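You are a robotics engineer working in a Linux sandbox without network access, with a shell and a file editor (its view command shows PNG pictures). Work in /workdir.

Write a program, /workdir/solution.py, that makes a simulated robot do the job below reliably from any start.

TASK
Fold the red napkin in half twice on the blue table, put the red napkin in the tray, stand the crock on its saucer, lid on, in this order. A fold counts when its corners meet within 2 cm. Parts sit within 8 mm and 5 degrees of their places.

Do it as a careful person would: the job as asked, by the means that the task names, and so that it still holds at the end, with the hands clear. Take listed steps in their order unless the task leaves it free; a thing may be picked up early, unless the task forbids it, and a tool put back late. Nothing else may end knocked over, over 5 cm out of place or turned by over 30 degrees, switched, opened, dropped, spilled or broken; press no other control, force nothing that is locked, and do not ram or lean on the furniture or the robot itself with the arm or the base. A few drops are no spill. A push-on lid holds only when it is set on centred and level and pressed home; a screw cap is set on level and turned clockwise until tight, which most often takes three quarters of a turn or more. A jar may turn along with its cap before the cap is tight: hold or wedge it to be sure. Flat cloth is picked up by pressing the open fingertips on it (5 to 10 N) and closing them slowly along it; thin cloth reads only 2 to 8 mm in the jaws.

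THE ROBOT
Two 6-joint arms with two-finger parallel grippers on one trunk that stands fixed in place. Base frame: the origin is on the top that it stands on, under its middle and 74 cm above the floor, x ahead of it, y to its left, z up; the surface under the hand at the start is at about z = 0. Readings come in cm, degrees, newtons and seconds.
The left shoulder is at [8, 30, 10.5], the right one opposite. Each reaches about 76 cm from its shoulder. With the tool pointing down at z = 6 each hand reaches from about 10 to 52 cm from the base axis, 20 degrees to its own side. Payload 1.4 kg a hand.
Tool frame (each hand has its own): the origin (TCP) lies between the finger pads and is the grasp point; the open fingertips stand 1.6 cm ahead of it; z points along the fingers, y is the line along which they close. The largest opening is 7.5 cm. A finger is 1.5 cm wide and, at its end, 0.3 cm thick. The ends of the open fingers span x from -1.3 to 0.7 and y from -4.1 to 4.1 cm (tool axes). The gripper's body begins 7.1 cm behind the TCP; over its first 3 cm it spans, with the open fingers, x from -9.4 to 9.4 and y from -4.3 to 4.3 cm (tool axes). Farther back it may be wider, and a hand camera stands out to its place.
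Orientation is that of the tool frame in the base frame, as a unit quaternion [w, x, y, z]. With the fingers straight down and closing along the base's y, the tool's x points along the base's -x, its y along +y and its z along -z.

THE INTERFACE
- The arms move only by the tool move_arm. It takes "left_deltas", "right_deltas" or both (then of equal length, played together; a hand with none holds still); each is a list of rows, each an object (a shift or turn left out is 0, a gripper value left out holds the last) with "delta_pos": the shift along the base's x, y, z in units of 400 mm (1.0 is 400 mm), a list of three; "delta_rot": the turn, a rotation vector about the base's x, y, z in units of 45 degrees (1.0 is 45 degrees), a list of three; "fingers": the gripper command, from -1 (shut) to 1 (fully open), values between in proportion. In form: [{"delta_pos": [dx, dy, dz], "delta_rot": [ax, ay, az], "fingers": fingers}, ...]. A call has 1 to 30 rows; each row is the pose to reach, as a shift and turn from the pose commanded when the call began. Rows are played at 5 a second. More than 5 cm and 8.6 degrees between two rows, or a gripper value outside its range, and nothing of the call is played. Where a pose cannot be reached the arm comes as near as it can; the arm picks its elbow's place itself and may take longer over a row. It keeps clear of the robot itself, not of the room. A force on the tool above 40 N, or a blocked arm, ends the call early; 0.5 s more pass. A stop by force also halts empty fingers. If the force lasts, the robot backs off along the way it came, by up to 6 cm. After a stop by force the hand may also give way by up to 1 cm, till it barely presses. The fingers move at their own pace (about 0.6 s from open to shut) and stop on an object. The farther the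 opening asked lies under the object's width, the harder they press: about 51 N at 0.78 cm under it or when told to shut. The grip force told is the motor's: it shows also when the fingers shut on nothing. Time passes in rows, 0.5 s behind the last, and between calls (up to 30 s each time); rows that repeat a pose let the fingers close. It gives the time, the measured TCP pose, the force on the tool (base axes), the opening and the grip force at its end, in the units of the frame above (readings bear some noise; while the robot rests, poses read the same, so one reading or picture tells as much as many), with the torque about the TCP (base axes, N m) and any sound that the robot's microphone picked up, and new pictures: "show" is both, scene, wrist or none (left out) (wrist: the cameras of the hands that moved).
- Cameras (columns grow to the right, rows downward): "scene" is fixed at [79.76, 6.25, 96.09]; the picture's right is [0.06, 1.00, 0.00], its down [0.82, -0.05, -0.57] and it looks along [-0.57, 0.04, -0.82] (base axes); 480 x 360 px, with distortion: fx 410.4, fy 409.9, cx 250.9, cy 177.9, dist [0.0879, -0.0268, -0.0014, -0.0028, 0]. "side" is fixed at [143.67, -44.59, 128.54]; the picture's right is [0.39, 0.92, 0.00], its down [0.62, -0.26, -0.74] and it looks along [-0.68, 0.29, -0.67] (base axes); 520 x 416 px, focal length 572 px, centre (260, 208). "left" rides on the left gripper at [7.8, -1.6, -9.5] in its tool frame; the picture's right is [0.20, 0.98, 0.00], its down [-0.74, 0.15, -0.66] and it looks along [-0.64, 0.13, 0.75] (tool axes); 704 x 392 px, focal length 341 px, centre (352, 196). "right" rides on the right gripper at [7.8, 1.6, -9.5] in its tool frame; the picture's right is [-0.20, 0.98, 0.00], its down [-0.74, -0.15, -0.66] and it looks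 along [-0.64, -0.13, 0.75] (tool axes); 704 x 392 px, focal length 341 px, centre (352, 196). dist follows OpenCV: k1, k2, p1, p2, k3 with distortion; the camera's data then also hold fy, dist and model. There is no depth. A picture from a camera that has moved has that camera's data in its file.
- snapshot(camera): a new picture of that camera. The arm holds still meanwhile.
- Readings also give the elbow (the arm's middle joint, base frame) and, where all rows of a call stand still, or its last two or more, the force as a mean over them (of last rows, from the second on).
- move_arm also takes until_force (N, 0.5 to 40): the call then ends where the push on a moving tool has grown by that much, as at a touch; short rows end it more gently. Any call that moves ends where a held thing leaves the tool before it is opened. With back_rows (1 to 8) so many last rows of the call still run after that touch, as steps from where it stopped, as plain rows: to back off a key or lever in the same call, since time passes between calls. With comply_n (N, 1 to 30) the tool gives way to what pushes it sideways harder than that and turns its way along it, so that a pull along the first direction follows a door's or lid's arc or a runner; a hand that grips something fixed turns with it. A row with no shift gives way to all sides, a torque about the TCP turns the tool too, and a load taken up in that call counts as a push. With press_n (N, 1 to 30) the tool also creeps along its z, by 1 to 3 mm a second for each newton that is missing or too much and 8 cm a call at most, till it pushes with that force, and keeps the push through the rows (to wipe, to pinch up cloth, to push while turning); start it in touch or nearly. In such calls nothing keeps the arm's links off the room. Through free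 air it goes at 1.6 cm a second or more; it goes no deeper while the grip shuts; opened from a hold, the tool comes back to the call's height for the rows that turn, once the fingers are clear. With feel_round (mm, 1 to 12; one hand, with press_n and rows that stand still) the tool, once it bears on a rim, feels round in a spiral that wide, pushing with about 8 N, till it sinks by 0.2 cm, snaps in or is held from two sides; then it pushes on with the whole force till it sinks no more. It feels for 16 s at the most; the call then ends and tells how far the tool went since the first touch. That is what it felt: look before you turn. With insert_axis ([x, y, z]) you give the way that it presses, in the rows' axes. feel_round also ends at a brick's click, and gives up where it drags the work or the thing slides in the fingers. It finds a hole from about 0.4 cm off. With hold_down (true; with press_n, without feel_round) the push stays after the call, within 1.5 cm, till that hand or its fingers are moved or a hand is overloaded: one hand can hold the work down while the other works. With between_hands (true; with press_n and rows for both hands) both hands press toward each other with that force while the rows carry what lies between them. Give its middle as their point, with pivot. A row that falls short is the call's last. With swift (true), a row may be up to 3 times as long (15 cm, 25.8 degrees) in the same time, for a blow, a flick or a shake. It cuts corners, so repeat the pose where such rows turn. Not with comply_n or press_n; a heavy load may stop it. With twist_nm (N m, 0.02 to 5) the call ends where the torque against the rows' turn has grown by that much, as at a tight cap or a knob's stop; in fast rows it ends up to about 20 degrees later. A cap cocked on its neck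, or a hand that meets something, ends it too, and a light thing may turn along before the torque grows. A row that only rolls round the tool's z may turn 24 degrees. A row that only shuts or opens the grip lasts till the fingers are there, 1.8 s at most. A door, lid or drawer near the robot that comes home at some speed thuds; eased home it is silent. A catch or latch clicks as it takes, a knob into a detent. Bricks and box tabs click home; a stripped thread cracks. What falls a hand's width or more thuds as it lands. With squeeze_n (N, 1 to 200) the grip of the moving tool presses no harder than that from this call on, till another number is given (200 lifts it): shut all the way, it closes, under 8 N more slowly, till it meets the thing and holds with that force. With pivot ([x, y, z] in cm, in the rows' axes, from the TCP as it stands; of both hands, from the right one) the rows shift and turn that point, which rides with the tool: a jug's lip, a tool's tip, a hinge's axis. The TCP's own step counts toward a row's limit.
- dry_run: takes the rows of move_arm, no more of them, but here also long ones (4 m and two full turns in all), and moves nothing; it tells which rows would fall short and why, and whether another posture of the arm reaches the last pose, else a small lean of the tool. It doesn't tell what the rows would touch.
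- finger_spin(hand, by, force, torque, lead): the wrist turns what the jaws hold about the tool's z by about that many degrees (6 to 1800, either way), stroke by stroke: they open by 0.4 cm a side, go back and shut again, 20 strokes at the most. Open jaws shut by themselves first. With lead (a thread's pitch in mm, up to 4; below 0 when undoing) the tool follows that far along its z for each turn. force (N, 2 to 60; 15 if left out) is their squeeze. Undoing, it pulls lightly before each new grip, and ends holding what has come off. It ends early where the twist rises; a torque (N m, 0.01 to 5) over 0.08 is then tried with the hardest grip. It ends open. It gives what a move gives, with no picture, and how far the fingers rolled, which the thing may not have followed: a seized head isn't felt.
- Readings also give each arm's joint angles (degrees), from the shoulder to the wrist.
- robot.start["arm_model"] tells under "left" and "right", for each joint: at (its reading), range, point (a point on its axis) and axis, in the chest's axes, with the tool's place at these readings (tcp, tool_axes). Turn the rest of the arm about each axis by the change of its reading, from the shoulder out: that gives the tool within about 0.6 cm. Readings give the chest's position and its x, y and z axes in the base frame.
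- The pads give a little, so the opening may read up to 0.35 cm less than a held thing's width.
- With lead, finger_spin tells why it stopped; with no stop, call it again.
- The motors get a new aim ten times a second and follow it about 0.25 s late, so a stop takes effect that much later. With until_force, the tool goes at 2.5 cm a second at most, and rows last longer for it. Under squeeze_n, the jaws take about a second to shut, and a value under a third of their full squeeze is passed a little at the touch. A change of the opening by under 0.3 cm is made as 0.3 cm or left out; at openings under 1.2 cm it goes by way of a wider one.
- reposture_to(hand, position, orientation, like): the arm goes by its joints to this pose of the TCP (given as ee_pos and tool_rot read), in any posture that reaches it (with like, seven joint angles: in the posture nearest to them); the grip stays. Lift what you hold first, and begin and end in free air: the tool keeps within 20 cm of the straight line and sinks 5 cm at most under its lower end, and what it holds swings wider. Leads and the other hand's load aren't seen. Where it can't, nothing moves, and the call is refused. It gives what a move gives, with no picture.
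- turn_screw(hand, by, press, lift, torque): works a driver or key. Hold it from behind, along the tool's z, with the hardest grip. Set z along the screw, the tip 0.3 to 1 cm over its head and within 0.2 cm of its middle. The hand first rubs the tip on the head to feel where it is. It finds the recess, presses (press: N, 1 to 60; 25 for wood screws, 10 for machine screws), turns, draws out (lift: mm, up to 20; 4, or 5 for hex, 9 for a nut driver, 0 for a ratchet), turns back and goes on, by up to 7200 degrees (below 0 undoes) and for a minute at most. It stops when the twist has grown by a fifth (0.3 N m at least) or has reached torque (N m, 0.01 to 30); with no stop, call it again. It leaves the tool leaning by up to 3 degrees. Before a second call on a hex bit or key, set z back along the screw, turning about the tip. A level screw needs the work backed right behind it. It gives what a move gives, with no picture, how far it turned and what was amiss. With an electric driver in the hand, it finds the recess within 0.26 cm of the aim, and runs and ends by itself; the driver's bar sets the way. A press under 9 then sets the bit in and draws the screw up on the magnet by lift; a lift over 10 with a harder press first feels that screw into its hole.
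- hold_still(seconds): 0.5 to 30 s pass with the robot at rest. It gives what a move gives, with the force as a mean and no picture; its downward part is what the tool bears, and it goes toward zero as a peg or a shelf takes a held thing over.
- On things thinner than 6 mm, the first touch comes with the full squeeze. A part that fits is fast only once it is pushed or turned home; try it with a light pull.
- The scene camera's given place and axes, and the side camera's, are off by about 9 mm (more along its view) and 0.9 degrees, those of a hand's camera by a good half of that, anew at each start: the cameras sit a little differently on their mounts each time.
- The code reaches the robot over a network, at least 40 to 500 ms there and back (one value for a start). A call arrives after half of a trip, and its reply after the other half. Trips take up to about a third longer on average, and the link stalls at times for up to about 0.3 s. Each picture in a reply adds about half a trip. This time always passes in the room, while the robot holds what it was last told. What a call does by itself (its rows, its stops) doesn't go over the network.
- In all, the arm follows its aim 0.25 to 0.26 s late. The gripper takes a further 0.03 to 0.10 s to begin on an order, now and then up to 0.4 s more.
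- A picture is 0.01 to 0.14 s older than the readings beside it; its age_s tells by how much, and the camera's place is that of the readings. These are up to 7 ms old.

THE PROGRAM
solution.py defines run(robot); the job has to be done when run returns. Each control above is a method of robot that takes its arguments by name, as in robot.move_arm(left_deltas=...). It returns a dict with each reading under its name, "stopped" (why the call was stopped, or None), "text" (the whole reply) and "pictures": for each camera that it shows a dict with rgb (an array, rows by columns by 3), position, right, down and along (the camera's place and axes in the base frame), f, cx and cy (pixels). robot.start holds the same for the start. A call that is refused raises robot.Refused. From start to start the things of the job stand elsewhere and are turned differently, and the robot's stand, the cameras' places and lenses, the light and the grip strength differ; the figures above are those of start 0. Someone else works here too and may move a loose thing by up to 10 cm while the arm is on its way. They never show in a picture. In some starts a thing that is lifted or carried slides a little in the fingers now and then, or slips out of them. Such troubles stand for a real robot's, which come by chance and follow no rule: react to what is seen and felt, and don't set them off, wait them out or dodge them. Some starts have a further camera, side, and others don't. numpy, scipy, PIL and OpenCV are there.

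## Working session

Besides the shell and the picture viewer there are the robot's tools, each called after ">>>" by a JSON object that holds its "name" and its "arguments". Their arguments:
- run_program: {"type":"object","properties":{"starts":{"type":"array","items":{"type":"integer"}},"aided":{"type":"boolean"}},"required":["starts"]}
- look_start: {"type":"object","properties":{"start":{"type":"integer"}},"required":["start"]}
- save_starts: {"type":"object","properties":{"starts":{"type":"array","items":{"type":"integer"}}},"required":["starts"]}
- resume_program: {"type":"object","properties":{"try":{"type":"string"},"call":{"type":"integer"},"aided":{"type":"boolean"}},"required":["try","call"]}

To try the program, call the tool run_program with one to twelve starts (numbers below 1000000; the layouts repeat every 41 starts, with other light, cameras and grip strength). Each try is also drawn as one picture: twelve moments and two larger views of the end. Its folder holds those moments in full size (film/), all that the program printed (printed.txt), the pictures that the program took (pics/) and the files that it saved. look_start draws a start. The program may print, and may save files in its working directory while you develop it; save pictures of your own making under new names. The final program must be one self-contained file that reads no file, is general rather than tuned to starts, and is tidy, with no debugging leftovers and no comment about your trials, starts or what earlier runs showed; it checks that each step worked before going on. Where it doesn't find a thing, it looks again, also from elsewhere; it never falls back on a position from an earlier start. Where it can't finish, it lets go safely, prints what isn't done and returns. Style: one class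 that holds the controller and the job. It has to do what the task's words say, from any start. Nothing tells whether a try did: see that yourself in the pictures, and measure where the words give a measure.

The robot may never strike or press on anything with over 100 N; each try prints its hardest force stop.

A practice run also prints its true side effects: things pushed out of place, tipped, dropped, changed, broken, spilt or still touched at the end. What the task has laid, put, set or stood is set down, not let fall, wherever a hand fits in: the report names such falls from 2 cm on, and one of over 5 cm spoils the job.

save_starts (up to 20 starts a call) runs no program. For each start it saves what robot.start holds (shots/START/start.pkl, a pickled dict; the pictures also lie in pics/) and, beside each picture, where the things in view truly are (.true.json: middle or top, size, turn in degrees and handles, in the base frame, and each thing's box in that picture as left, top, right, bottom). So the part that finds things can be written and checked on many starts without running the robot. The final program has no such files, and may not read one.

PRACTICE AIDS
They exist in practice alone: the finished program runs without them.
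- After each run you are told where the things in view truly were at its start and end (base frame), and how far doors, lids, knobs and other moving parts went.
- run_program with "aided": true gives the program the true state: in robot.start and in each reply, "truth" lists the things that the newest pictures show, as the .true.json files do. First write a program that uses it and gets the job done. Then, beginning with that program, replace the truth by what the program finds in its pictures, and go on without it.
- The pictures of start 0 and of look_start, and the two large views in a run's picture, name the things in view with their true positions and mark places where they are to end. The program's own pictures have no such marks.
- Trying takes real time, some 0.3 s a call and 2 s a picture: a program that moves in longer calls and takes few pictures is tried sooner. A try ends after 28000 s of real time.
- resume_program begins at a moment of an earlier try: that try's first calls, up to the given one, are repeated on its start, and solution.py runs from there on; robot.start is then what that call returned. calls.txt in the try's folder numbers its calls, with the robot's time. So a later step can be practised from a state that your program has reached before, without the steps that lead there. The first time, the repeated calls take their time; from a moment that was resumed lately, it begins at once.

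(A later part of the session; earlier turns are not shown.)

```bash
cd /workdir; cat dev/p3_cloth.py dev/p6_fold.py dev/x9.py
```

```text
# ---------------------------------------------------------------- the napkin

SIDE = 31.4
CELL, CELLS = 0.25, 320  # the grid on which the napkin is mapped
Shape = namedtuple("Shape", "cells rim area")  # the napkin as it lies, seen from above


def table_top(views):
    """Mask of the blue table on the coarse map."""
    votes = sum(overhead(v, ("table",), 0)[0] * (1 if v["name"] in HANDS else 0.2) for v in views)
    blue = cv2.morphologyEx((votes > 0.9).astype(np.uint8), cv2.MORPH_OPEN, np.ones((9, 9), np.uint8))
    count, labels, stats, _ = cv2.connectedComponentsWithStats(blue)
    cells = np.argwhere(labels == 1 + stats[1:, cv2.CC_STAT_AREA].argmax())[:, ::-1]
    return cv2.fillConvexPoly(np.zeros_like(blue), cv2.convexHull(cells.astype(np.int32)), 1)


def distance_to(name, place, xy):
    """Level distance from points to a rigid thing; negative inside it."""
    if name in RIMS:
        return np.linalg.norm(xy - place[:2], axis=-1) - SIZES[name][0]
    local = np.abs((xy - place[:2]) @ turn(UP, place[2])[:2, :2]) - TRAY[0] - vec(1, -1) * place[3]
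    return np.linalg.norm(np.maximum(local, 0), axis=-1) + np.minimum(local.max(-1), 0)


def cloth_evidence(view, points, hidden):
    """For a grid of points: how well the picture shows them, and whether as napkin or as bare table."""
    uv, depth = project(view, points)
    sight = view["at"] - points
    far = np.linalg.norm(sight, axis=2)
    t = sample(view["tints"], uv)
    seen = (sample(view["free"], uv) > 0) & (depth > 3) & (sight[..., 2] > 0.45 * far)
    for x, y, z, radius in hidden:
        along = np.clip(((vec(x, y, z) - points) * sight).sum(2) / far ** 2, 0, 1)
        seen &= np.linalg.norm(points + along[..., None] * sight - vec(x, y, z), axis=2) > radius
    warmth = t[..., 0] - t[..., 1]
    red = (sample(view["is"]["red"], uv) > 0.5) & seen
    red = cv2.morphologyEx(red.astype(np.uint8), cv2.MORPH_OPEN, np.ones((2, 2), np.uint8))
    near_red = cv2.distanceTransform(1 - red, cv2.DIST_L2, 3) * CELL < 1.9
    cloth = seen & ((red > 0) | near_red & (warmth > 0.2) & (t[..., 1] > -0.36) & (t[..., 2] > -1.5))
    bare = seen & ~cloth & (t[..., 2] > -1.0)
    quality = view["f"] / far * (sight[..., 2] / far) ** 2
    return quality * cloth, quality * bare


def silhouette(cloth, bare):
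    """Mask of the largest patch where the evidence speaks for the napkin."""
    square = np.ones((3, 3), np.uint8)
    mask = cv2.morphologyEx((cloth > bare).astype(np.uint8), cv2.MORPH_CLOSE, square)
    mask = cv2.morphologyEx(ndimage.binary_fill_holes(mask).astype(np.uint8), cv2.MORPH_OPEN, square)
    count, labels, stats, _ = cv2.connectedComponentsWithStats(cv2.dilate(mask, square))
    return mask * (labels == 1 + stats[1:, cv2.CC_STAT_AREA].argmax()) if count > 1 else mask


def shape_of(xy, mask):
    contours = cv2.findContours(mask, cv2.RETR_EXTERNAL, cv2.CHAIN_APPROX_NONE)[0]
    return Shape(xy[mask > 0], xy[0, 0] + CELL * np.vstack(contours)[:, 0, ::-1], mask.sum() * CELL ** 2)


def pointed(shape):
    """How far each point of the outline juts out: 0 on a straight edge and 1 at a square corner."""
    around = spatial.cKDTree(shape.cells).query_ball_point(shape.rim, 4.0, return_length=True) * CELL ** 2
    return np.clip(2 - around / (4 * math.pi), 0, 1)


def holds_beside(shape, tip):
    """Points for a pinch near both edges that meet at a tip, each with its edge's direction.

    They keep away from the tip itself, because a pinched corner stays creased.
    """
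    far = np.linalg.norm(shape.cells - tip, axis=1)
    arc, way = shape.cells[np.abs(far - 7) < CELL], unit(shape.cells[far < 4].mean(0) - tip)
    aside = np.arctan2((arc - tip) @ (-way[1], way[0]), (arc - tip) @ way)
    ends = (arc[aside.argmin()], arc[aside.argmax()]) if len(arc) else (tip, tip)
    return [(nearest(shape.cells, 0.72 * a + 0.28 * b), unit(a - tip)) for a, b in (ends, ends[::-1])]


def nearest(points, point):
    return points[np.linalg.norm(points - point, axis=1).argmin()]


def corners(shape, ahead):
    """Corners of the four straight sides that fit the outline: far left, near left, near right, far right."""
    rim = shape.rim
    box = cv2.boxPoints(cv2.minAreaRect(rim.astype(np.float32))).astype(float)
    for reach in (2.5, 1.2, 0.7):
        lines = []
        for a, b in zip(box, np.roll(box, -1, 0)):
            along = unit(b - a)
            s, off = (rim - a) @ along, (rim - a) @ (-along[1], along[0])
            used = (s > 1) & (s < np.linalg.norm(b - a) - 1) & (np.abs(off) < reach)
            if used.sum() > 12:
                fit = cv2.fitLine(rim[used].astype(np.float32), cv2.DIST_L1, 0, 0.01, 0.01)[:, 0].astype(float)
                if abs(fit[:2] @ along) > 0.95:
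                    along, a = fit[:2], fit[2:]
            normal = vec(-along[1], along[0])
            normal *= np.sign(normal @ (a - box.mean(0)))
            lines.append([*normal, normal @ a + CELL / 2])
        lines = np.array(lines)
        box = np.array([np.linalg.lstsq(lines[[k - 1, k], :2], lines[[k - 1, k], 2], rcond=None)[0] for k in range(4)])
    box = box[np.argsort([heading(c - box.mean(0)) for c in box])]
    return np.roll(box, -np.argmax([unit(box[k] - box[(k + 1) % 4]) @ ahead[:2] for k in range(4)]), 0)


def sides(box):
    """Lengths of the left, near, right and far side."""
    return np.linalg.norm(box - np.roll(box, -1, 0), axis=1)


def blunt(shape, box):
    """How far the cloth falls short of each corner."""
    return np.array([np.linalg.norm(nearest(shape.rim, c) - c) for c in box])


def ragged(rim, box):
    """How far points of the outline stray from the four sides."""
    polygon = box.astype(np.float32)
    return np.percentile([abs(cv2.pointPolygonTest(polygon, (float(x), float(y)), True)) for x, y in rim], 98)


def unevenness(shape, box):
    """How badly the napkin lies from its far side to past its middle line; under 1 if it is flat there.

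    Its near side may be turned over, since that falls open when the napkin hangs.
    """
    along = unit(box[0] - box[3])
    back = vec(-along[1], along[0])
    skew = max(abs(unit(box[1] - box[0]) @ along), abs(unit(box[2] - box[3]) @ along))
    return max(abs(sides(box)[3] - SIDE) / 1.3, skew / 0.1, blunt(shape, box)[[0, 3]].max() / 1.5,
               ragged(shape.rim[(shape.rim - box[0]) @ back < 19], box) / 0.9, 22 / sides(box).min().clip(1))

    # ------------------------------------------------------------ folding

    OPENING, SLANT, EVEN = 4.0, 30, 1.0

    def crease_grips(self, box):
        """Both hands' grips at the ends of the flat napkin's middle line; or None."""
        left, right = (box[k] + SIDE / 2 * unit(box[n] - box[k]) for k, n in ((0, 1), (3, 2)))
        along = unit(left - right)
        across = vec(along[1], -along[0])
        return self.stances({"left": left - 2 * along, "right": right + 2 * along}, {h: across for h in HANDS}, self.OPENING, 0)

    def trail(self, ends, way):
        """Lift the doubled napkin till it hangs, then lower it along a way so that it lies flat behind the fingertips."""
        hang = SIDE / 2 + 3
        upright, slanted = {}, {}
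        for hand, end in ends.items():
            radial, roll = heading(end[:2] - BASE[hand]), heading(self.pose(hand)[1][:, 1]) - 90
            roll = wrap(roll - heading(self.tip(hand)[:2] - BASE[hand]))
            yaws = [wrap(heading(way) + side - radial) for side in (-90, 90)]
            yaw = radial + min(yaws, key=lambda y: abs(y - roll) + 1000 * (abs(y) > 108))
            upright[hand], slanted[hand] = tool(yaw), tool(yaw, self.SLANT, heading(-way))
        shift = self.leeway([(h, p + 3 * UP - 4 * slanted[h][:, 2], slanted[h]) for h, p in ends.items()])
        ends = {h: p + shift for h, p in ends.items()}
        self.carry({h: [self.tip(h) * (1, 1, 0) + (hang + 1) * UP] for h in ends}, {h: self.pose(h)[1] for h in ends}, step=3.0)
        self.carry({h: [p - (hang + 2) * way + hang * UP] for h, p in ends.items()}, upright, step=3.0, rest=3)
        self.carry({h: [p - (hang + 2) * way * s + (1.4 + (hang - 1.4) * s ** 1.15) * UP for s in (0.75, 0.5, 0.25, 0)]
                    for h, p in ends.items()}, slanted, step=2.2)
        self.let_go(list(ends), 3.0)

    def folded(self, middle, ahead, length, height):
        """The corners of the folded napkin, if it is as neat as it should be."""
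        shape = self.map_napkin(HANDS, ring(middle, 0.4 * length + 4, height), sharp=6.0)
        box = corners(shape, ahead)
        if not self.is_neat(shape, box, length):
            raise Unfinished("the napkin's corners do not meet")
        return box

    def is_neat(self, shape, box, length):
        return np.abs(sides(box) - (SIDE / 2, length, SIDE / 2, length)).max() < 1.3 and ragged(shape.rim, box) < 1.0

    def fold_once(self, grips):
        """Lift the flat napkin by its middle line and lay it down doubled; its corners then."""
        self.rest(*HANDS)
        spots = self.pinch(grips, self.OPENING, within=0.15)
        span = np.linalg.norm(spots["left"] - spots["right"])
        self.trail({h: self.at(-5, span / 2, 0, h) for h in HANDS}, -self.axes[:, 0])
        return self.folded(self.middle, self.axes[:, 0], SIDE, 0.6)

    def fold_again(self, box):
        """The same across the first fold, with one hand; the corners then, the new crease between the near two."""
        hand = self.near
        self.rest(self.far)
        along = unit(box[0] + box[1] - box[2] - box[3])
        R = self.stance(hand, box.mean(0), along, self.OPENING + 1, askew=0, leaning=10)
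        if R is None:
            raise Unfinished("the napkin's middle is out of reach")
        side = self.axes[:, 1] * np.sign((self.places["tray"][:2] - self.middle[:2]) @ self.axes[:2, 1])
        taker = self.nearer_hand("tray")
        for way, aside in ((side, 0 if hand == taker else 5), (side, 7.5), (-self.axes[:, 0], 7.5), (self.axes[:, 0], 7.5)):
            middle = self.middle + aside * side
            if self.stance(taker, (middle + 4 * way)[:2], way, 6.0, REST[OTHER[taker]], askew=0) is not None:
                break
        self.pinch({hand: (box.mean(0), R)}, self.OPENING + 1, within=0.15)
        self.trail({hand: middle + 6 * way}, way)
        return self.folded(middle, -way, SIDE / 2, 1.0)

    def in_tray(self, box):
        return distance_to("tray", self.places["tray"], box).max() < -1.2

    def to_tray(self, box):
        """Take the folded napkin by its last crease and lay it in the middle of the tray."""
        hand = self.nearer_hand("tray")
        self.rest(OTHER[hand])
        for _ in range(3):
            tray = self.locate("tray", hand)
            along = unit(box[0] + box[3] - box[1] - box[2])
            point = (box[1] + box[2]) / 2 + 1.5 * along
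            R = self.stance(hand, point, along, 6.0, askew=10, leaning=10)
            if R is None:
                raise Unfinished("the folded napkin is out of reach")
            self.pinch({hand: (point, R)}, 6.0)
            middle = vec(*tray[:2], self.level(tray))
            way = min((turn(UP, tray[2] + 90 * k)[:, 0] for k in range(4)), key=lambda w: w[:2] @ (tray[:2] - BASE[hand]))
            if self.holds(hand):
                self.trail({hand: middle + 5.5 * way}, way)
                box = self.folded(middle, -way, SIDE / 2, 1.6)
            else:
                box = self.folded(box.mean(0), along, SIDE / 2, 1.0)
            if self.in_tray(box):
                return
        raise Unfinished("the napkin did not get into the tray")


def fold_end(j, box):
    hand = j.near
    j.rest(j.far)
    a, b = (box[0] + box[1]) / 2, (box[2] + box[3]) / 2
    tray = j.places["tray"][:2]
    if np.linalg.norm(a - tray) < np.linalg.norm(b - tray):
        a, b = b, a
    for a, b in ((a, b), (b, a)):
        way = unit(b - a)
        R = j.stance(hand, a + 2.6 * way, way, 4.5, askew=10)
        if R is not None and j.stance(hand, b - 4 * way, way, 4.5, askew=10) is not None:
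            break
    else:
        raise Unfinished("end out of reach")
    spot = j.pinch({hand: (a + 2.6 * way, R)}, 4.5, within=0.15)[hand]
    goal = b - 2.6 * way
    arc = ((0.15, 7), (0.4, 12), (0.65, 11), (0.9, 4.5), (1, 1.8))
    path = [vec(*(spot[:2] + (goal - spot[:2]) * s), z) for s, z in arc]
    j.carry({hand: path}, {hand: R}, step=2.2)
    j.settle({hand: (path[-1] - 1.6 * j.pose(hand)[1][:, 2], j.true(hand, j.aimed(hand))[1])}, tries=2)
    j.look(hand)
    j.let_go([hand], 3.0)
    return j.folded(vec(*(0.75 * b + 0.25 * a), 0), vec(*way, 0), SIDE / 2, 1.0)


def meet(j):
    C = np.array(j.truth["red napkin"]["own_corners"])
    D = np.linalg.norm(C[:, None] - C[None], axis=2)
    return round(min(max(D[0, 1], D[2, 3]), max(D[1, 2], D[3, 0])), 1), round(D.max(), 1)


def experiment(j):
    k = int(os.getcwd().split("start")[-1]) // 41
    j.is_neat = lambda *a: j.log("neat", Job.is_neat(j, *a)) or True
    j.EVEN = 1.35
    carry, mapper = j.carry, j.map_napkin

    def spy_carry(ways, turns, step=4.0, rest=0):
        carry(ways, turns, step, rest)
        if j.folding:
            j.look("scene"); j.nap("carry " + brief({h: j.tip(h) for h in ways}) + f" w {[j.width(h) for h in ways]}")

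    def spy_map(*a, **kw):
        if j.state["time"] > 500 and not j.folding:
            raise TimeoutError()
        return mapper(*a, **kw)
    j.carry, j.map_napkin, j.folding = spy_carry, spy_map, False
    j.prepare()
    j.adrift.add("right")
    j.rest("right"); j.say("right", "reposture")
    while j.state["time"] < 440:
        try:
            j.folding = False
            grips = j.spread()
            j.OPENING, j.SLANT, end = (3.0, 4.5)[k % 2], (15, 35)[k // 2 % 2], k % 3 == 0
            k += 1
            j.log("variant", j.OPENING, j.SLANT, end)
            j.folding = True
            box = j.fold_once(grips)
            j.log("FOLD1", meet(j))
            if meet(j)[0] > 6:
                continue
            box = fold_end(j, box) if end else j.fold_again(box)
            j.log("FOLD2", meet(j))
            if meet(j)[1] > 8:
                continue
            j.to_tray(box)
            j.log("TRAY", meet(j), j.truth["red napkin"]["centre"], j.truth["tray"]["centre"])
        except TimeoutError:
            break
        except Exception:
            j.log(traceback.format_exc()[-500:])
            j.put_down()
    j.put_down()
```

```bash
cd /workdir; cat dev/p4_base.py
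```

```text
# ---------------------------------------------------------------- controller and job

class Unfinished(Exception):
    """A step of the job could not be done."""


REST = {"left": vec(20, -15, 65, 80, 0, 0), "right": vec(-20, -15, 65, 80, 0, 0)}
HOME = joints("left", vec(39, 30, 11), DOWN)  # the posture at which the tool's place reads true
SPREAD = np.r_[0.4, 0.4, 0.4, 2.3, 1.3, 2.2, np.full(3, 0.38), np.full(3, 0.35), np.full(3, 0.17)]


class Job:
    def __init__(self, robot):
        self.robot = robot
        self.state = robot.start
        self.errors = {h: np.zeros(15) for h in HANDS}
        self.errors.update(scene=np.zeros(6), side=np.zeros(6))
        self.aim = {h: self.reading(h) for h in HANDS}
        self.jaws = {h: 7.5 for h in HANDS}
        self.adrift = set()  # hands whose aim is known only roughly, since a row fell short
        self.places = {}
        self.lookouts = {}

    # ------------------------------------------------------------ moving

    def reading(self, hand):
        return vec(*self.state[hand + "_ee_pos"]), from_quat(self.state[hand + "_tool_rot"])

    def angles(self, hand):
        return joints(hand, *self.reading(hand))

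    def pose(self, hand):
        return self.true(hand, self.angles(hand))

    def shift(self, hand, e):
        return forward(hand, HOME)[0] - forward(hand, HOME + e[:6])[0] + e[12:]

    def true(self, hand, q, errors=None):
        """Where the tool truly is at these readings; the errors are of joints, camera mount and tool."""
        e = self.errors[hand] if errors is None else errors
        p, R = forward(hand, q + e[:6])
        return p + self.shift(hand, e), R

    def width(self, hand):
        return self.state[hand + "_width"]

    def posture(self, hand, p, R):
        """Joint readings that truly put the tool at p, turned as nearly to R as the arm reaches; or None."""
        offsets = self.errors[hand][:6]
        p = p - self.shift(hand, self.errors[hand])
        axis = np.cross(vec(*(p[:2] - BASE[hand]), 0), UP)
        for extra in sorted(np.arange(-70, 125, 1.5), key=abs):
            leaning = turn(axis, extra) @ R
            q = joints(hand, p, leaning)
            for _ in range(3):
                if abs(q[5]) > 113:
                    leaning = turn(leaning[:, 2], math.copysign(112, q[5]) - q[5]) @ leaning
                    q = joints(hand, p, leaning)
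            if slack(q - offsets) > 0 and unhindered(hand, q):
                return q - offsets
        return None

    def command(self, hand, p, R):
        q = self.posture(hand, p, R)
        if q is None:
            raise Unfinished("a place is out of reach")
        return q

    def exactly(self, hand, p, R, margin=1.0):
        """The arm's balls if it reaches this very pose, else None."""
        q = joints(hand, p - self.shift(hand, self.errors[hand]), R)
        if slack(q - self.errors[hand][:6]) > margin and unhindered(hand, q):
            return body(hand, q)
        return None

    def leeway(self, poses):
        """The least shift along x that brings all of these (hand, place, turn) into reach."""
        for x in sorted(np.arange(-15, 15.1, 1.5), key=lambda x: abs(x - 0.1)):
            if all(self.posture(hand, p + (x, 0, 0), R) is not None for hand, p, R in poses):
                return vec(x, 0, 0)
        raise Unfinished("a place is out of reach")

    def play(self, tracks, jaws=None, rest=0, **options):
        """Send each hand through its joint angles, a row each; jaws gives openings in cm, one or one a row."""
        count = max(len(t) for t in tracks.values()) + rest
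        for first in range(0, count, 30):
            rows = {}
            for hand, track in tracks.items():
                p0, R0 = self.aim[hand]
                opening = np.broadcast_to((jaws or {}).get(hand, self.jaws[hand]), count)
                rows[hand + "_deltas"] = []
                for k in range(first, min(count, first + 30)):
                    p, R = self.aim[hand] = forward(hand, track[min(k, len(track) - 1)])
                    self.jaws[hand] = float(opening[k])
                    rows[hand + "_deltas"].append({"delta_pos": ((p - p0) / 40).tolist(),
                                                   "delta_rot": (rotvec(R @ R0.T) / 45).tolist(),
                                                   "fingers": min(1.0, self.jaws[hand] / 3.75 - 1)})
            self.state = self.robot.move_arm(**rows, **options)
            if self.state["stopped"] or "out of reach" in self.state["text"]:
                for hand in tracks:
                    if self.state["stopped"] or "short by 0.0 cm" not in self.state["text"]:
                        self.aim[hand] = self.reading(hand)
                    else:
                        self.aim[hand] = self.aim[hand][0], self.reading(hand)[1]
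                if not self.state["stopped"]:
                    self.adrift.update(tracks)
                return False
        return True

    def thin(self, routes, step):
        """Rows along finely sampled joint routes, none longer than step cm or the matching turn."""
        lengths = []
        for hand, route in routes.items():
            poses = [forward(hand, q) for q in route]
            lengths.append([max(np.linalg.norm(b[0] - a[0]) / step,
                                np.linalg.norm(rotvec(b[1] @ a[1].T)) / max(7.5, 1.65 * step))
                            for a, b in zip(poses, poses[1:])])
        way = np.r_[0, np.cumsum(np.max(lengths, axis=0) + 1e-6)]
        marks = np.linspace(0, way[-1], math.ceil(way[-1]) + 1)[1:]
        return {h: np.array([np.interp(marks, way, j) for j in np.transpose(r)]).T for h, r in routes.items()}

    def aimed(self, hand):
        return joints(hand, *self.aim[hand])

    def swing(self, goals, jaws=None, step=8.0, **options):
        """Go by the joints to these angles, with empty hands or in free air."""
        routes = {}
        for hand, goal in goals.items():
            route = np.linspace(self.aimed(hand), goal, 21)
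            floor = min(forward(hand, route[0])[0][2], forward(hand, goal)[0][2], 14)
            for q in route[1:-1]:
                while forward(hand, q)[0][2] < floor and q[1] > -30:
                    q[1] -= 1
            routes[hand] = route
        return self.play(self.thin(routes, step), jaws, swift=step > 4.6, **options)

    def rest(self, *hands):
        """Take empty hands out of the way."""
        self.swing({h: REST[h] for h in hands})
        for hand in self.adrift.intersection(hands):
            p, R = self.aim[hand] = forward(hand, REST[hand])
            self.state = self.robot.reposture_to(hand=hand, position=p.tolist(), orientation=to_quat(R),
                                                 like=self.state[hand + "_joint angles"])
            self.adrift.remove(hand)

    def glide(self, ways, jaws=None, step=4.0, **options):
        """Take each hand in straight lines through its list of true poses."""
        routes = {}
        for hand, way in ways.items():
            way = [self.true(hand, self.aimed(hand))] + list(way)
            route = [self.aimed(hand)]
            for (p0, R0), (p1, R1) in zip(way, way[1:]):
                spin = rotvec(R1 @ R0.T)
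                for s in np.linspace(0, 1, 9)[1:]:
                    R = Rotation.from_rotvec(spin * s, degrees=True).as_matrix() @ R0
                    q = self.posture(hand, p0 + (p1 - p0) * s, R)
                    route.append(route[-1] if q is None else q)
            routes[hand] = route
        return self.play(self.thin(routes, step), jaws, **options)

    def settle(self, goals, within=0.15, tries=3):
        """Take out what the soft joints lag behind these true poses."""
        for _ in range(tries):
            tracks = {}
            for hand, (p, R) in goals.items():
                q = self.posture(hand, p, R)
                if q is not None and np.linalg.norm(self.pose(hand)[0] - p) > within:
                    tracks[hand] = [self.aimed(hand) + np.clip(q - self.angles(hand), -2, 2)]
                    tracks[hand][0][3] = min(tracks[hand][0][3], 87.0)
            if not tracks or not self.play(tracks):
                break

    def hold(self, jaws, rows=1, **options):
        return self.play({h: [self.aimed(h)] * rows for h in jaws}, jaws, **options)

    # ------------------------------------------------------------ seeing

    def placed(self, view, errors=None):
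        """The view with its camera where it truly was."""
        e = self.errors[view["name"]] if errors is None else errors
        if view["name"] in HANDS:
            p, R = self.true(view["name"], view["q"], e)
            at, axes = self.mount(view["name"], e)
            return dict(view, at=p + R @ at, axes=axes @ R.T)
        spin = Rotation.from_rotvec(e[3:], degrees=True).as_matrix()
        return dict(view, at=view["given"][0] + e[:3], axes=view["given"][1] @ spin.T)

    def mount(self, hand, errors=None):
        e = self.errors[hand] if errors is None else errors
        return CAMERA_AT[hand] + e[6:9], CAMERA_AXES[hand] @ Rotation.from_rotvec(e[9:12], degrees=True).as_matrix().T

    def view(self, name, picture):
        rgb = np.asarray(picture["rgb"])
        smooth = cv2.GaussianBlur(rgb.astype(np.float32), (0, 0), 0.8)
        view = {"name": name, "rgb": rgb, "f": picture["f"], "fy": picture.get("fy", picture["f"]),
                "cx": picture["cx"], "cy": picture["cy"], "dist": picture.get("dist"),
                "given": (vec(*picture["position"]), np.array([picture["right"], picture["down"], picture["along"]])),
                "tints": tints(rgb), "warm": smooth[..., 0] - smooth[..., 2], "free": np.ones(rgb.shape[:2], np.uint8)}
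        view["is"] = materials(view["tints"])
        if name in HANDS:
            view["q"], view["width"] = self.angles(name), self.width(name)
            view["free"] = unhidden(*self.mount(name), view["width"], 7 if self.errors[name].any() else 20)
        return self.placed(view)

    def look(self, name):
        return self.view(name, self.robot.snapshot(camera=name)["pictures"][name])

    def lookout_table(self, hand):
        """Random postures at base angle 0 from which the hand camera looks downward."""
        if hand not in self.lookouts:
            rng = np.random.default_rng(0)
            rows = []
            for q in rng.uniform([0, -28, 32, 55, -55, -112], [0, 65, 125, 82, 55, 112], (4000, 6)):
                p, R = forward(hand, q)
                at, axes = p + R @ CAMERA_AT[hand], CAMERA_AXES[hand] @ R.T
                if p[2] > 13 and at[2] > 17 and axes[2, 2] < -0.45 and p[0] > 16:
                    rows.append((q, at - vec(*BASE[hand], 0), axes, p[2]))
            self.lookouts[hand] = [np.array(column) for column in zip(*rows)]
        return self.lookouts[hand]

    def lookout(self, hand, points, width, unlike=(), other=None, above=13):
        """Joint angles from which the hand camera shows these points best."""
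        qs, at, axes, height = self.lookout_table(hand)
        free = unhidden(*self.mount(hand), width, 18)
        free[:14], free[-14:], free[:, :14], free[:, -14:] = 0, 0, 0, 0
        local = points[::1 + len(points) // 24] - vec(*BASE[hand], 0)
        ranked = []
        for az in np.clip(heading(local.mean(0)) + np.arange(-30, 31, 10), -95, 95):
            sight = (local @ turn(UP, az))[None] - at[:, None]
            d = sight @ axes.transpose(0, 2, 1)
            uv = (vec(352, 196) + 340.7 * d[..., :2] / np.maximum(d[..., 2:], 0.5)).astype(int)
            seen = free[np.clip(uv[..., 1], 0, 391), np.clip(uv[..., 0], 0, 703)]
            far = np.linalg.norm(sight, axis=2)
            merit = (seen * np.minimum(1, 30 / far) * (sight[..., 2] / far) ** 2).mean(1) * seen.mean(1) ** 2
            q = qs + vec(az, 0, 0, 0, 0, 0)
            score = merit * np.exp(-np.abs(q - self.aimed(hand)).max(1) / 400) * (height > above)
            for used in unlike:
                score = score * step_up(np.abs(q - used).max(1), 0, 110)
            ranked += [(score[i], q[i]) for i in np.argsort(-score)[:40]]
        others = body(OTHER[hand], self.aimed(OTHER[hand]) if other is None else other)
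        for score, q in sorted(ranked, key=lambda r: -r[0]):
            way = np.linspace(q, self.aimed(hand), 7)[:5]
            if all(gap(body(hand, on_way), others) > APART + 1 and unhindered(hand, on_way) for on_way in way):
                return q - self.errors[hand][:6]
        return REST[hand]

    # ------------------------------------------------------------ finding the things, and the arms' errors

    def visit(self, goals, width=7.5):
        """Pictures from the hand cameras at these joint angles."""
        self.swing(goals, {h: width for h in goals}, step=9.0, rest=1)
        return [self.look(h) for h in goals]

    def find_things(self, views):
        taken = []
        for name, room in (("tray", 15), ("saucer", 8), ("lid", 7), ("crock", 7), ("napkin", 0)):
            self.places[name] = spot(views, name, taken)
            if self.places[name] is not None:
                taken.append((self.places[name], room))
        return len(taken) == 5

    def survey(self):
        """Find every thing, and fit the errors of joints and cameras to the things' outlines."""
        views = [self.view(n, p) for n, p in self.state["pictures"].items()]
        self.glide({h: [(self.pose(h)[0] + 5 * UP, turn(self.pose(h)[1][:, 1], -15) @ self.pose(h)[1])] for h in HANDS})
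        sweep = [(-10, -28, -105), (30, 28, 105), (70, -28, -105), (-30, 28, 105), (20, 0, 0), (85, 28, 105)]
        for k, (az, side, roll) in enumerate(sweep):
            views += self.visit({h: vec(az, -10, 65, 82, side, roll) * MIRROR[h] for h in HANDS})
            if k in (1, 2):
                views += [self.look(n) for n in ("scene", "side") if n in self.robot.start["pictures"]]
            if k and self.find_things(views):
                break
        else:
            raise Unfinished("not found: " + ", ".join(n for n, p in self.places.items() if p is None))
        self.calibrate(views, (30, 14, 7))
        used = {h: [v["q"] for v in views if v["name"] == h] for h in HANDS}
        for k in range(4):
            goals = {}
            for hand in HANDS:
                near = sorted(STUFF, key=lambda n: np.linalg.norm(self.places[n][:2] - BASE[hand]))
                near = [n for n in near if np.linalg.norm(self.places[n][:2] - BASE[hand]) < 48] or near[:1]
                name = near[k % len(near)]
                goals[hand] = self.lookout(hand, outline(name, self.places[name])[::4], 7.5, used[hand][1:],
                                           goals.get(OTHER[hand], REST[OTHER[hand]]))
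                used[hand].append(goals[hand])
            views += self.visit(goals)
        self.calibrate(views, (14, 7, 4))
        self.top = table_top([self.placed(v) for v in views])

    def calibrate(self, views, reaches):
        """Least squares over the errors of arms and cameras and the places of the rigid things."""
        names = list(self.errors) + list(STUFF)
        value = lambda n: self.errors[n] if n in self.errors else self.places[n]
        ends = np.cumsum([len(value(n)) for n in names])
        part = {n: np.arange(end - len(value(n)), end) for n, end in zip(names, ends)}
        x = np.concatenate([value(n) for n in names])
        mean, spread = x.copy(), np.full(len(x), 3.0)
        for n in self.errors:
            mean[part[n]], spread[part[n]] = 0, SPREAD if n in HANDS else 0.6
        spread[[part[n][2] for n in RIMS]] = 0.01
        tips = {(h, side): [] for h in HANDS for side in (-1, 1)}
        for view in views:
            if view["name"] in HANDS and view["width"] > 7.3:
                for side, uv in view.setdefault("tips", fingertips(view)).items():
                    tips[view["name"], side].append(uv)

        def tip_misfit(hand, side, uv):
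            def misfit(x):
                at, axes = self.mount(hand, x[part[hand]])
                return (project(dict(HAND_LENS, at=at, axes=axes), tip_point(side, 7.5))[0] - uv) / 1.2
            return misfit, part[hand][6:12], 99.0, 1.0

        def rim_misfit(view, reach):
            now = self.placed(view, x[part[view["name"]]])
            seen = {n: rim_edges(now, n, x[part[n]], reach if view["name"] in HANDS else reach / 2) for n in STUFF}
            seen = {n: s for n, s in seen.items() if len(s[0]) > 7}

            def misfit(x):
                now = self.placed(view, x[part[view["name"]]])
                return np.concatenate([((project(now, outline(n, x[part[n]])[k])[0] - uv) * normal).sum(1)
                                       for n, (k, uv, normal) in seen.items()])
            count = sum(len(s[0]) for s in seen.values())
            noise = 1.5 if view["name"] in HANDS else 0.7
            return misfit, np.concatenate([part[n] for n in [view["name"], *seen]]), reach / 3, \
                min(1, 10 / count) / noise ** 2 if count else 0

        for reach in reaches:
            terms = [tip_misfit(h, side, np.median(uv, axis=0)) for (h, side), uv in tips.items() if uv]
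            terms += [t for t in (rim_misfit(v, reach) for v in views) if t[3]]
            slopes = [np.transpose([(f(x + 0.01 * (np.arange(len(x)) == i)) - f(x)) * 100 for i in used])
                      for f, used, _, _ in terms]
            for _ in range(6):
                H, g = np.diag(spread ** -2), (x - mean) / spread ** 2
                for (f, used, scale, weight), J in zip(terms, slopes):
                    r = f(x)
                    w = weight / (1 + (r / scale) ** 2)
                    H[np.ix_(used, used)] += J.T @ (J * w[:, None])
                    g[used] += J.T @ (w * r)
                x = x - np.linalg.solve(H, g)
        for n in names:
            value(n)[:] = x[part[n]]
```

```bash
cd /workdir; cat dev/p1_geom.py dev/dev_tail.py dev/xh.py; cat tmp/pin3.py
```

```text
import math
from collections import namedtuple

import cv2
import numpy as np
from scipy import ndimage, optimize, spatial
from scipy.spatial.transform import Rotation

HANDS = ("left", "right")
OTHER = {"left": "right", "right": "left"}
MIRROR = {"left": np.ones(6), "right": np.array([-1.0, 1, 1, 1, -1, -1])}
UP = np.array([0.0, 0.0, 1.0])
DOWN = np.diag([-1.0, 1.0, -1.0])
BASE = {"left": np.array([6.0, 30.0]), "right": np.array([6.0, -30.0])}
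# Balls that cover the gripper, its camera and its fingers (tool frame: x, y, z, radius).
GRIPPER = np.array([[-4.4, 0, -16.6, 5.5], [-4.4, 0, -10, 5.5], [3, 0, -12, 3], [9, 0, -11.5, 3],
                    [-2, 0, -4.5, 4.5], [0, 0, 0, 1.6]])
APART = 5.5  # least gap between the two arms
POLE = np.array([[0, 0, z, 5.0] for z in range(0, 80, 8)])


def vec(*a):
    return np.array(a, float)


def unit(v):
    v = np.asarray(v, float)
    return v / max(np.linalg.norm(v), 1e-9)


def turn(axis, degrees):
    return Rotation.from_rotvec(unit(axis) * math.radians(degrees)).as_matrix()


def rotvec(R):
    return Rotation.from_matrix(R).as_rotvec(degrees=True)


def from_quat(q):
    return Rotation.from_quat([q[1], q[2], q[3], q[0]]).as_matrix()


def to_quat(R):
    q = Rotation.from_matrix(R).as_quat()
    return [float(q[3]), float(q[0]), float(q[1]), float(q[2])]


def heading(v):
    return math.degrees(math.atan2(v[1], v[0]))


def wrap(a, period=360.0):
    return (a + period / 2) % period - period / 2


def tool(yaw, lean=0.0, toward=None):
    """Tool frame turned by yaw about the vertical, its fingers leaning toward a heading."""
    toward = math.radians(yaw if toward is None else toward)
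    return turn([math.sin(toward), -math.cos(toward), 0], lean) @ turn(UP, yaw) @ DOWN


def joints(hand, p, R):
    """Base, shoulder, elbow, wrist pitch, wrist yaw and roll angles of a tool pose; out of reach, the arm is straight."""
    x, z = R[:, 0], R[:, 2]
    w = p - 4.4 * x - 16.63 * z
    az = math.atan2(w[1] - BASE[hand][1], w[0] - BASE[hand][0])
    rad, lat = vec(math.cos(az), math.sin(az), 0), vec(-math.sin(az), math.cos(az), 0)
    pitch = math.atan2(z @ rad, z[2]) % (2 * math.pi)
    r = math.hypot(*(w[:2] - BASE[hand])) - 2.0 - 7.4 * math.sin(pitch)
    h = w[2] - 10.5 - 7.4 * math.cos(pitch)
    bend = math.acos(max(-1.0, min(1.0, (r * r + h * h - 26.4 ** 2 - 25.22 ** 2) / (2 * 26.4 * 25.22))))
    shoulder = math.atan2(r, h) - math.atan2(25.22 * math.sin(bend), 26.4 + 25.22 * math.cos(bend))
    elbow = bend + math.radians(13.76)
    x0 = math.cos(pitch) * rad - math.sin(pitch) * UP
    roll = math.atan2(x @ np.cross(z, x0), x @ x0)
    return np.degrees([az, shoulder, elbow, pitch - shoulder - elbow, math.asin(np.clip(z @ lat, -1, 1)), roll])


def forward(hand, q):
    """Tool pose at the angles that joints() gives."""
    az, shoulder, elbow, wrist, side, roll = np.radians(q)
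    rad, lat = vec(math.cos(az), math.sin(az), 0), vec(-math.sin(az), math.cos(az), 0)
    link = lambda a: math.sin(a) * rad + math.cos(a) * UP
    pitch = shoulder + elbow + wrist
    w = vec(*BASE[hand], 10.5) + 2 * rad + 26.4 * link(shoulder)
    w = w + 25.22 * link(shoulder + elbow - math.radians(13.76)) + 7.4 * link(pitch)
    z = math.cos(side) * link(pitch) + math.sin(side) * lat
    x0 = link(pitch + math.pi / 2)
    x = math.cos(roll) * x0 + math.sin(roll) * np.cross(z, x0)
    return w + 4.4 * x + 16.63 * z, np.column_stack([x, np.cross(z, x), z])


def slack(q):
    """Degrees between joint angles and their nearest limit."""
    return min(140 - abs(q[0]), q[1] + 35, 112 - q[1], q[2] - 30, 170 - q[2],
               87 - abs(q[3]), 85 - abs(q[4]), 117 - abs(q[5]))


def body(hand, q):
    """The arm as balls: rows of x, y, z and radius."""
    az, shoulder, elbow = np.radians(q[:3])
    rad = vec(math.cos(az), math.sin(az), 0)
    link = lambda a: math.sin(a) * rad + math.cos(a) * UP
    s = vec(*BASE[hand], 10.5) + 2 * rad
    e = s + 26.4 * link(shoulder)
    w = e + 25.22 * link(shoulder + elbow - math.radians(13.76))
    p, R = forward(hand, q)
    arm = [s, (s + e) / 2, e, (2 * e + w) / 3, (e + 2 * w) / 3, w]
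    return np.vstack([np.c_[arm, np.full(6, 5.5)], np.c_[p + GRIPPER[:, :3] @ R.T, GRIPPER[:, 3]]])


def gap(a, b):
    """Least distance between two sets of balls."""
    return (np.linalg.norm(a[:, None, :3] - b[None, :, :3], axis=2) - a[:, None, 3] - b[None, :, 3]).min()


def unhindered(hand, q):
    """Whether the arm, in this posture, keeps off its own base and the robot's pole."""
    balls = body(hand, q)
    return gap(balls[7:], np.vstack([balls[:2], [*BASE[hand], 4, 5]])) > 0.1 and gap(balls[2:], POLE) > 3.5


import pickle, time, traceback, os
np.set_printoptions(precision=2, suppress=True, linewidth=200)
NAMES = {"saucer": "saucer", "lid": "crock lid", "crock": "soup crock", "tray": "tray", "napkin": "red napkin"}


class Spy:
    """Passes calls on to the robot and notes what comes back."""
    def __init__(self, robot, job):
        self._r, self._j, self.start, self.Refused = robot, job, robot.start, robot.Refused

    def __getattr__(self, name):
        def call(**kw):
            r = getattr(self._r, name)(**kw)
            self._j.note(name, kw, r)
            return r
        return call


def brief(x):
    if isinstance(x, np.ndarray):
        return str(np.round(x, 1).tolist()) if x.size < 10 else "..."
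    if isinstance(x, dict):
        return "{" + " ".join(f"{k[0]}:{brief(v)}" for k, v in x.items()) + "}"
    if isinstance(x, Shape):
        return f"shape{x.area:.0f}"
    if isinstance(x, (tuple, list)):
        return "(" + " ".join(brief(v) for v in x if not (isinstance(v, np.ndarray) and v.shape == (3, 3))) + ")"
    if isinstance(x, float):
        return f"{x:.2f}"
    return "" if callable(x) else str(x)


class Dev(Job):
    def __init__(self, robot):
        self.truth, self.calls, self.shots, self.t0, self.depth = {}, 0, 0, time.time(), 0
        self.logf = open("log.txt", "w")
        self.trace = open("trace.pkl", "wb")
        super().__init__(Spy(robot, self))
        self.calls = -1
        self.note("start", {}, robot.start)

    def note(self, name, kw, r):
        self.calls += 1
        for t in r.get("truth") or []:
            old = self.truth.get(t["name"])
            if old and t["name"] in ("saucer", "crock lid", "soup crock", "tray") and np.linalg.norm(np.subtract(old["centre"], t["centre"])) > 0.25:
                self.log("   moved", t["name"], old["centre"], t["centre"], "tilt", t["tilt"])
            self.truth[t["name"]] = t
        if name not in ("snapshot", "start"):
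            extra = [l[:220] for l in r["text"].split("\n") if not l.startswith(("left_", "right_", "time", "chest", "left joints", "right joints", "stops so far"))]
            if extra:
                self.log("   !", name, extra)
            if "left_ee_pos" in r:
                pickle.dump(("move", self.calls, {h: self.aimed(h) for h in HANDS}, {k: v for k, v in r.items() if k not in ("pictures", "text")}), self.trace)

    def log(self, *a):
        print(f"[{self.calls} {self.state['time']:.0f}s]" + " " * self.depth, *a, file=self.logf, flush=True)

    def view(self, name, picture):
        v = super().view(name, picture)
        pickle.dump(("view", self.calls, name, {k: x for k, x in picture.items() if k != "rgb"}, {k: x for k, x in self.state.items() if k not in ("pictures", "text")},
                     {k: x.copy() for k, x in self.errors.items()}, {k: None if x is None else np.array(x) for k, x in self.places.items()}, dict(self.truth)), self.trace)
        self.trace.flush()
        v["call"] = self.calls
        return v

    def say(self, h, tag=""):
        p, R = self.pose(h)
        self.log(tag, h, p, "lag", self.reading(h)[0] - self.aim[h][0], "F", self.state.get(h + "_mean force", self.state[h + "_force"]), "w", self.width(h))

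    def nap(self, tag=""):
        t = self.truth.get("red napkin")
        if t:
            C = np.array(t["own_corners"])
            d = lambda a, b: round(float(np.linalg.norm(C[a] - C[b])), 1)
            self.log("   nap", tag, t["own_corners"], t["lies_open"], t["top_z"], "sides", d(0, 1), d(2, 3), "|", d(1, 2), d(3, 0), "diag", d(0, 2), d(1, 3))
            return C

    def report_places(self):
        self.log("errors", self.errors["left"], self.errors["right"])
        if self.truth:
            self.log("place err", *[f"{n} {self.places[n][:2] - self.truth[NAMES[n]]['centre'][:2]}" for n in STUFF], "yaw", self.places["tray"][2])

    def survey(self):
        super().survey()
        self.report_places()

    def plan_zone(self):
        r = super().plan_zone()
        self.log("zone", self.middle, heading(self.axes[:, 0]), self.near, r)
        pickle.dump(("zone", self.calls, dict(middle=self.middle, axes=self.axes, near=self.near, far=self.far, top=self.top)), self.trace)
        return r

    def map_napkin(self, hands, guess, matters=None, **kw):
        shape = super().map_napkin(hands, guess, matters, **kw)
        box = corners(shape, self.axes[:, 0])
        self.log(f"map area {shape.area:.0f}", "box", brief(box), "sides", sides(box), "blunt", blunt(shape, box), f"ragged {ragged(shape.rim, box):.2f} uneven {unevenness(shape, box):.2f}")
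        self.nap()
        pickle.dump(("shape", self.calls, tuple(shape), self.truth.get("red napkin")), self.trace)
        return shape

    def pinch(self, grips, opening, *a, **kw):
        spots = super().pinch(grips, opening, *a, **kw)
        for h in grips:
            R = grips[h][1]
            self.log("pinch", h, brief(grips[h][0]), "at", spots[h], "op", opening, "y", brief(R[:, 1]), "z", brief(R[:, 2]), "w", self.width(h), offs(self, h))
        return spots

    def let_go(self, hands, *a):
        self.log("let_go", {h: brief(self.tip(h)) for h in hands}); self.nap("held")
        return super().let_go(hands, *a)

    def locate(self, name, hand):
        p = super().locate(name, hand)
        t = self.truth.get(NAMES[name])
        self.log("locate", name, hand, p, *(["err", p[:2] - t["centre"][:2], "foot", t["foot_top_z"], "tilt", t["tilt"]] if t else []))
        return p

    def set_down(self, name, hand, *a):
        self.look(hand)
        super().set_down(name, hand, *a)
        self.say(hand, "down")
        t = self.truth.get(NAMES[name])
        if t:
            self.log("down", t["centre"], t["foot_top_z"], t["tilt"])


def traced(name):
    inner = getattr(Dev, name)

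    def call(self, *a, **kw):
        self.log(">", name, *map(brief, a))
        self.depth += 1
        try:
            r = inner(self, *a, **kw)
        except Unfinished as e:
            self.log("X", name, e)
            raise
        finally:
            self.depth -= 1
        if r is not None:
            self.log("<", name, brief(r))
        return r
    setattr(Dev, name, call)


for _n in ("spread", "open_out", "draw_out", "lay_out", "fold_once", "fold_again", "to_tray", "put_down", "stack", "move", "make_way"):
    traced(_n)


def offs(j, h):
    if "red napkin" not in j.truth:
        return ""
    d = np.linalg.norm(np.array(j.truth["red napkin"]["own_corners"]) - j.tip(h), axis=1)
    return f"corner {d.argmin()} at {d.min():.1f}"


def run(robot):
    job = Dev(robot)
    try:
        experiment(job)
    except Exception:
        job.log(traceback.format_exc())
        print("EXC")
    job.log("real", round(time.time() - job.t0))


def resume(j):
    import base64, zlib
    key = min(RESUME, key=lambda k: abs(k[0] - j.state["time"]) + abs(k[1] - j.state["left_ee_pos"][0]))
    d = RESUME[key]
    j.errors = {k: np.array(v) for k, v in d["errors"].items()}
    j.places = {k: None if v is None else np.array(v) for k, v in d["places"].items()}
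    j.aim = {h: forward(h, np.array(q)) for h, q in d["aim"].items()}
    j.jaws = {h: 0.0 if j.width(h) < 1.2 else j.width(h) for h in HANDS}
    for k, v in d["zone"].items():
        setattr(j, k, np.array(v) if isinstance(v, list) else v)
    if d["top"]:
        j.top = np.frombuffer(zlib.decompress(base64.b64decode(d["top"])), np.uint8).reshape(MAP_SHAPE).copy()
    j.log("resume", d["name"], d["k"])
    return d["k"]
import sys,re
exec(open('/workdir/tmp/rep.py').read())
rows=[]
for d in sorted(glob.glob(f'/workdir/runs/{sys.argv[1]}_start*')):
    name=d.split('/')[-1]; T=trace(name); M={t[1]:t for t in T if t[0]=='move'}; V=[t for t in T if t[0]=='view']; S=[t for t in T if t[0]=='shape']
    j=Job(FakeRobot(V[0][4])); j.errors=V[-1][5]
    for l in open(d+'/log.txt').read().split('\n'):
        g=re.match(r'\[(\d+) .*pinch (\w+) \[(.*?)\] at \[(.*?)\] op ([\d.]+) y \[(.*?)\] z \[(.*?)\] w ([\d.]+) corner (\d) at ([\d.]+)',l)
        if not g: continue
        c=int(g[1]); h=g[2]; p=vec(*map(float,g[3].split(',')))
        s=[s for s in S if s[1]<c][-1]; sh=Shape(*s[2]); rad=unit(p-BASE[h]); out=[]
        for k in (c-3,c-2,c-1):
            j.state=M[k][3]; P,R=j.pose(h); y=R[:,1]*np.sign(R[:2,1]@rad)
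            out.append((np.degrees(np.arcsin(y[2])),M[k][3][h+'_force'][2],j.tip(h),M[k][3][h+'_width']))
        j.state=M[c-2][3]; P,R=j.pose(h); tips=[j.tip(h)[:2]+sg*y[:2]*(float(g[5])/2+.15) for sg in (-1,1)]
        mask=lambda q:(1 if np.linalg.norm(nearest(sh.cells,q)-q)<0.2 else -1)*np.linalg.norm(nearest(sh.rim,q)-q)
        w=float(g[8])
        rows.append((sh.area>600,out[1][0],f"{name[9:]:>3}:{c:<4}{h[0]} A{sh.area:4.0f} r{np.linalg.norm(p-BASE[h]):3.0f} out{wrap(heading(y)-heading(rad)):4.0f} ln{math.degrees(math.acos(-R[2,2])):3.0f} op{g[5]} tilt {out[0][0]:4.1f} {out[1][0]:4.1f} {out[2][0]:4.1f} z {out[1][2][2]:4.1f} F{out[1][1]:3.0f}{out[2][1]:3.0f} in {mask(tips[0]):4.1f} {mask(tips[1]):4.1f} w {out[2][3]:.2f} {w:.2f} "+('FAIL' if w<0.12 else '')))
rows.sort()
for r in rows:
    if len(sys.argv)<3 or eval(sys.argv[2]): print(r[2])
print(len(rows),sum('FAIL' in r[2] for r in rows))
```

```bash
cd /workdir; python3 tmp/pin3.py 015 "r[0]" | cut -c1-130
```

```text
 85:181 l A 703 r 43 out -81 ln  1 op4.0 tilt  0.3 -0.1 -0.4 z -0.1 F 10  8 in  2.1  1.9 w 0.16 0.16 
 85:200 l A 608 r 38 out -89 ln  1 op4.0 tilt  0.1  0.0 -0.2 z -0.0 F 10  8 in  2.1  1.8 w 0.19 0.19 
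  0:236 l A 660 r 42 out -80 ln  2 op4.0 tilt -0.1  0.1  0.3 z -0.1 F  7  7 in  1.7  1.5 w 0.17 0.17 
 43:77  l A 658 r 44 out  71 ln  6 op4.0 tilt -0.1  0.1 -0.5 z  0.1 F  8  6 in  1.6  1.8 w 0.00 0.00 FAIL
173:310 l A 737 r 45 out -66 ln  6 op4.0 tilt -0.1  0.1  0.2 z  0.0 F  8  6 in  2.3  1.9 w 0.16 0.16 
375:313 l A 749 r 37 out  84 ln  1 op4.0 tilt  0.1  0.1  0.2 z -0.3 F  9  7 in  1.9 -0.3 w 0.18 0.18 
309:204 l A 686 r 40 out -76 ln  1 op4.0 tilt  0.4  0.2  0.7 z  0.1 F  8  5 in  1.7  1.6 w 0.12 0.07 FAIL
 43:133 r A 762 r 36 out -56 ln  1 op3.0 tilt  0.3  0.3 -0.1 z  0.2 F 10  9 in  1.9  1.8 w 0.09 0.04 FAIL
 43:118 l A 783 r 26 out   6 ln  0 op4.5 tilt  0.2  0.3  0.2 z  0.0 F  9  9 in  1.7  2.1 w 0.00 0.00 FAIL
216:294 l A 770 r 33 out  47 ln  1 op4.5 tilt  0.0  0.4  0.5 z  0.1 F 11 10 in  1.7  2.1 w 0.17 0.17 
 43:118 r A 783 r 36 out -55 ln  1 op4.5 tilt  0.4  0.4 -0.0 z  0.2 F 12  8 in  2.0  1.9 w 0.12 0.00 FAIL
  0:211 r A 775 r 39 out -51 ln  1 op3.0 tilt  0.1  0.5  1.1 z  0.2 F 11 10 in  2.0  1.8 w 0.82 0.20 
  0:264 l A 793 r 26 out  24 ln  1 op4.5 tilt  0.2  0.5  0.6 z  0.1 F  8  9 in  2.0  1.9 w 0.00 0.00 FAIL
 43:151 r A 766 r 37 out -53 ln  1 op4.5 tilt  0.0  0.6  0.7 z  0.2 F  9  6 in  2.3  1.9 w 0.22 0.22 
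375:212 l A 740 r 32 out  23 ln 31 op4.0 tilt  0.5  0.6  0.6 z  0.2 F  7  7 in  2.3  2.5 w 0.18 0.00 FAIL
 43:133 l A 762 r 27 out   5 ln  1 op3.0 tilt  0.0  0.7  0.9 z  0.0 F 10  8 in  1.5  1.7 w 0.00 0.00 FAIL
375:203 l A 740 r 33 out  40 ln 32 op4.0 tilt  0.3  0.9  0.5 z  0.2 F  6  4 in  4.0  0.3 w 0.00 0.00 FAIL
  0:229 r A 660 r 47 out  29 ln  6 op4.0 tilt  0.7  0.9  1.1 z  0.3 F 10  6 in  1.7  1.8 w 0.15 0.15 
 43:151 l A 766 r 28 out   5 ln  1 op4.5 tilt  0.0  1.0  0.7 z  0.1 F  7  8 in  1.6  1.7 w 0.00 0.00 FAIL
  0:264 r A 793 r 40 out -33 ln  1 op4.5 tilt  0.1  1.0  2.4 z  0.2 F  9  7 in  2.0  2.0 w 0.00 0.00 FAIL
375:299 r A 732 r 62 out -65 ln 44 op4.0 tilt  0.2  1.0  1.2 z  0.8 F  6  5 in  2.8  0.9 w 0.00 0.00 FAIL
  0:211 l A 775 r 28 out   4 ln  1 op3.0 tilt  0.2  1.1  1.2 z  0.1 F  9  8 in  1.8  2.1 w 0.00 0.00 FAIL
375:271 r A 750 r 59 out -48 ln 42 op4.0 tilt -0.0  1.1  1.1 z  0.9 F  3  1 in  1.5  1.6 w 0.00 0.00 FAIL
375:307 r A 749 r 54 out -44 ln 26 op4.0 tilt  0.5  1.1  1.4 z  0.6 F 11  5 in  1.8  1.5 w 0.46 0.46 
375:252 r A 739 r 55 out -60 ln 27 op4.0 tilt  0.6  1.2  1.0 z  0.6 F  8  6 in  1.6  1.8 w 0.00 0.00 FAIL
216:259 l A 744 r 59 out  56 ln 42 op4.0 tilt  0.1  1.2  1.2 z  0.9 F  2  2 in  2.6  2.5 w 0.00 0.00 FAIL
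 85:230 l A 611 r 29 out -38 ln  2 op4.0 tilt -0.2  1.2  1.1 z  0.2 F  8  8 in  1.9  1.3 w 0.06 0.03 FAIL
216:294 r A 770 r 33 out -18 ln  1 op4.5 tilt -0.1  1.2  1.6 z  0.2 F  7  6 in  1.8  2.5 w 0.17 0.17 
375:261 r A 759 r 57 out -54 ln 33 op4.0 tilt  0.4  1.3  1.1 z  0.7 F  8  6 in  2.1  2.1 w 0.12 0.00 FAIL
375:230 l A 719 r 34 out  38 ln 26 op4.0 tilt  0.3  1.3  1.1 z  0.1 F  6  6 in  3.8  0.1 w 0.00 0.00 FAIL
 43:87  l A 681 r 43 out -31 ln  1 op4.0 tilt -0.2  1.3  1.2 z -0.0 F  8  4 in  1.6  1.9 w 0.18 0.18 
216:268 l A 733 r 60 out  53 ln 43 op4.0 tilt  0.1  1.5  1.1 z  0.9 F  3  2 in  2.2  2.0 w 0.00 0.00 FAIL
375:221 l A 740 r 34 out  40 ln 32 op4.0 tilt  0.2  1.7  1.0 z  0.2 F  9  5 in  3.8  0.1 w 0.00 0.00 FAIL
375:280 r A 749 r 60 out -50 ln 43 op4.0 tilt  0.2  1.8  1.7 z  0.8 F  6  3 in  2.4  1.8 w 0.00 0.00 FAIL
216:250 l A 771 r 58 out  46 ln 43 op4.0 tilt  0.9  1.9  1.7 z  0.9 F  4  4 in  2.4  1.9 w 0.00 0.00 FAIL
216:240 l A 765 r 58 out  51 ln 42 op4.0 tilt  0.6  2.0  2.1 z  0.9 F  2  1 in  2.5  2.4 w 0.00 0.00 FAIL
192 67
```

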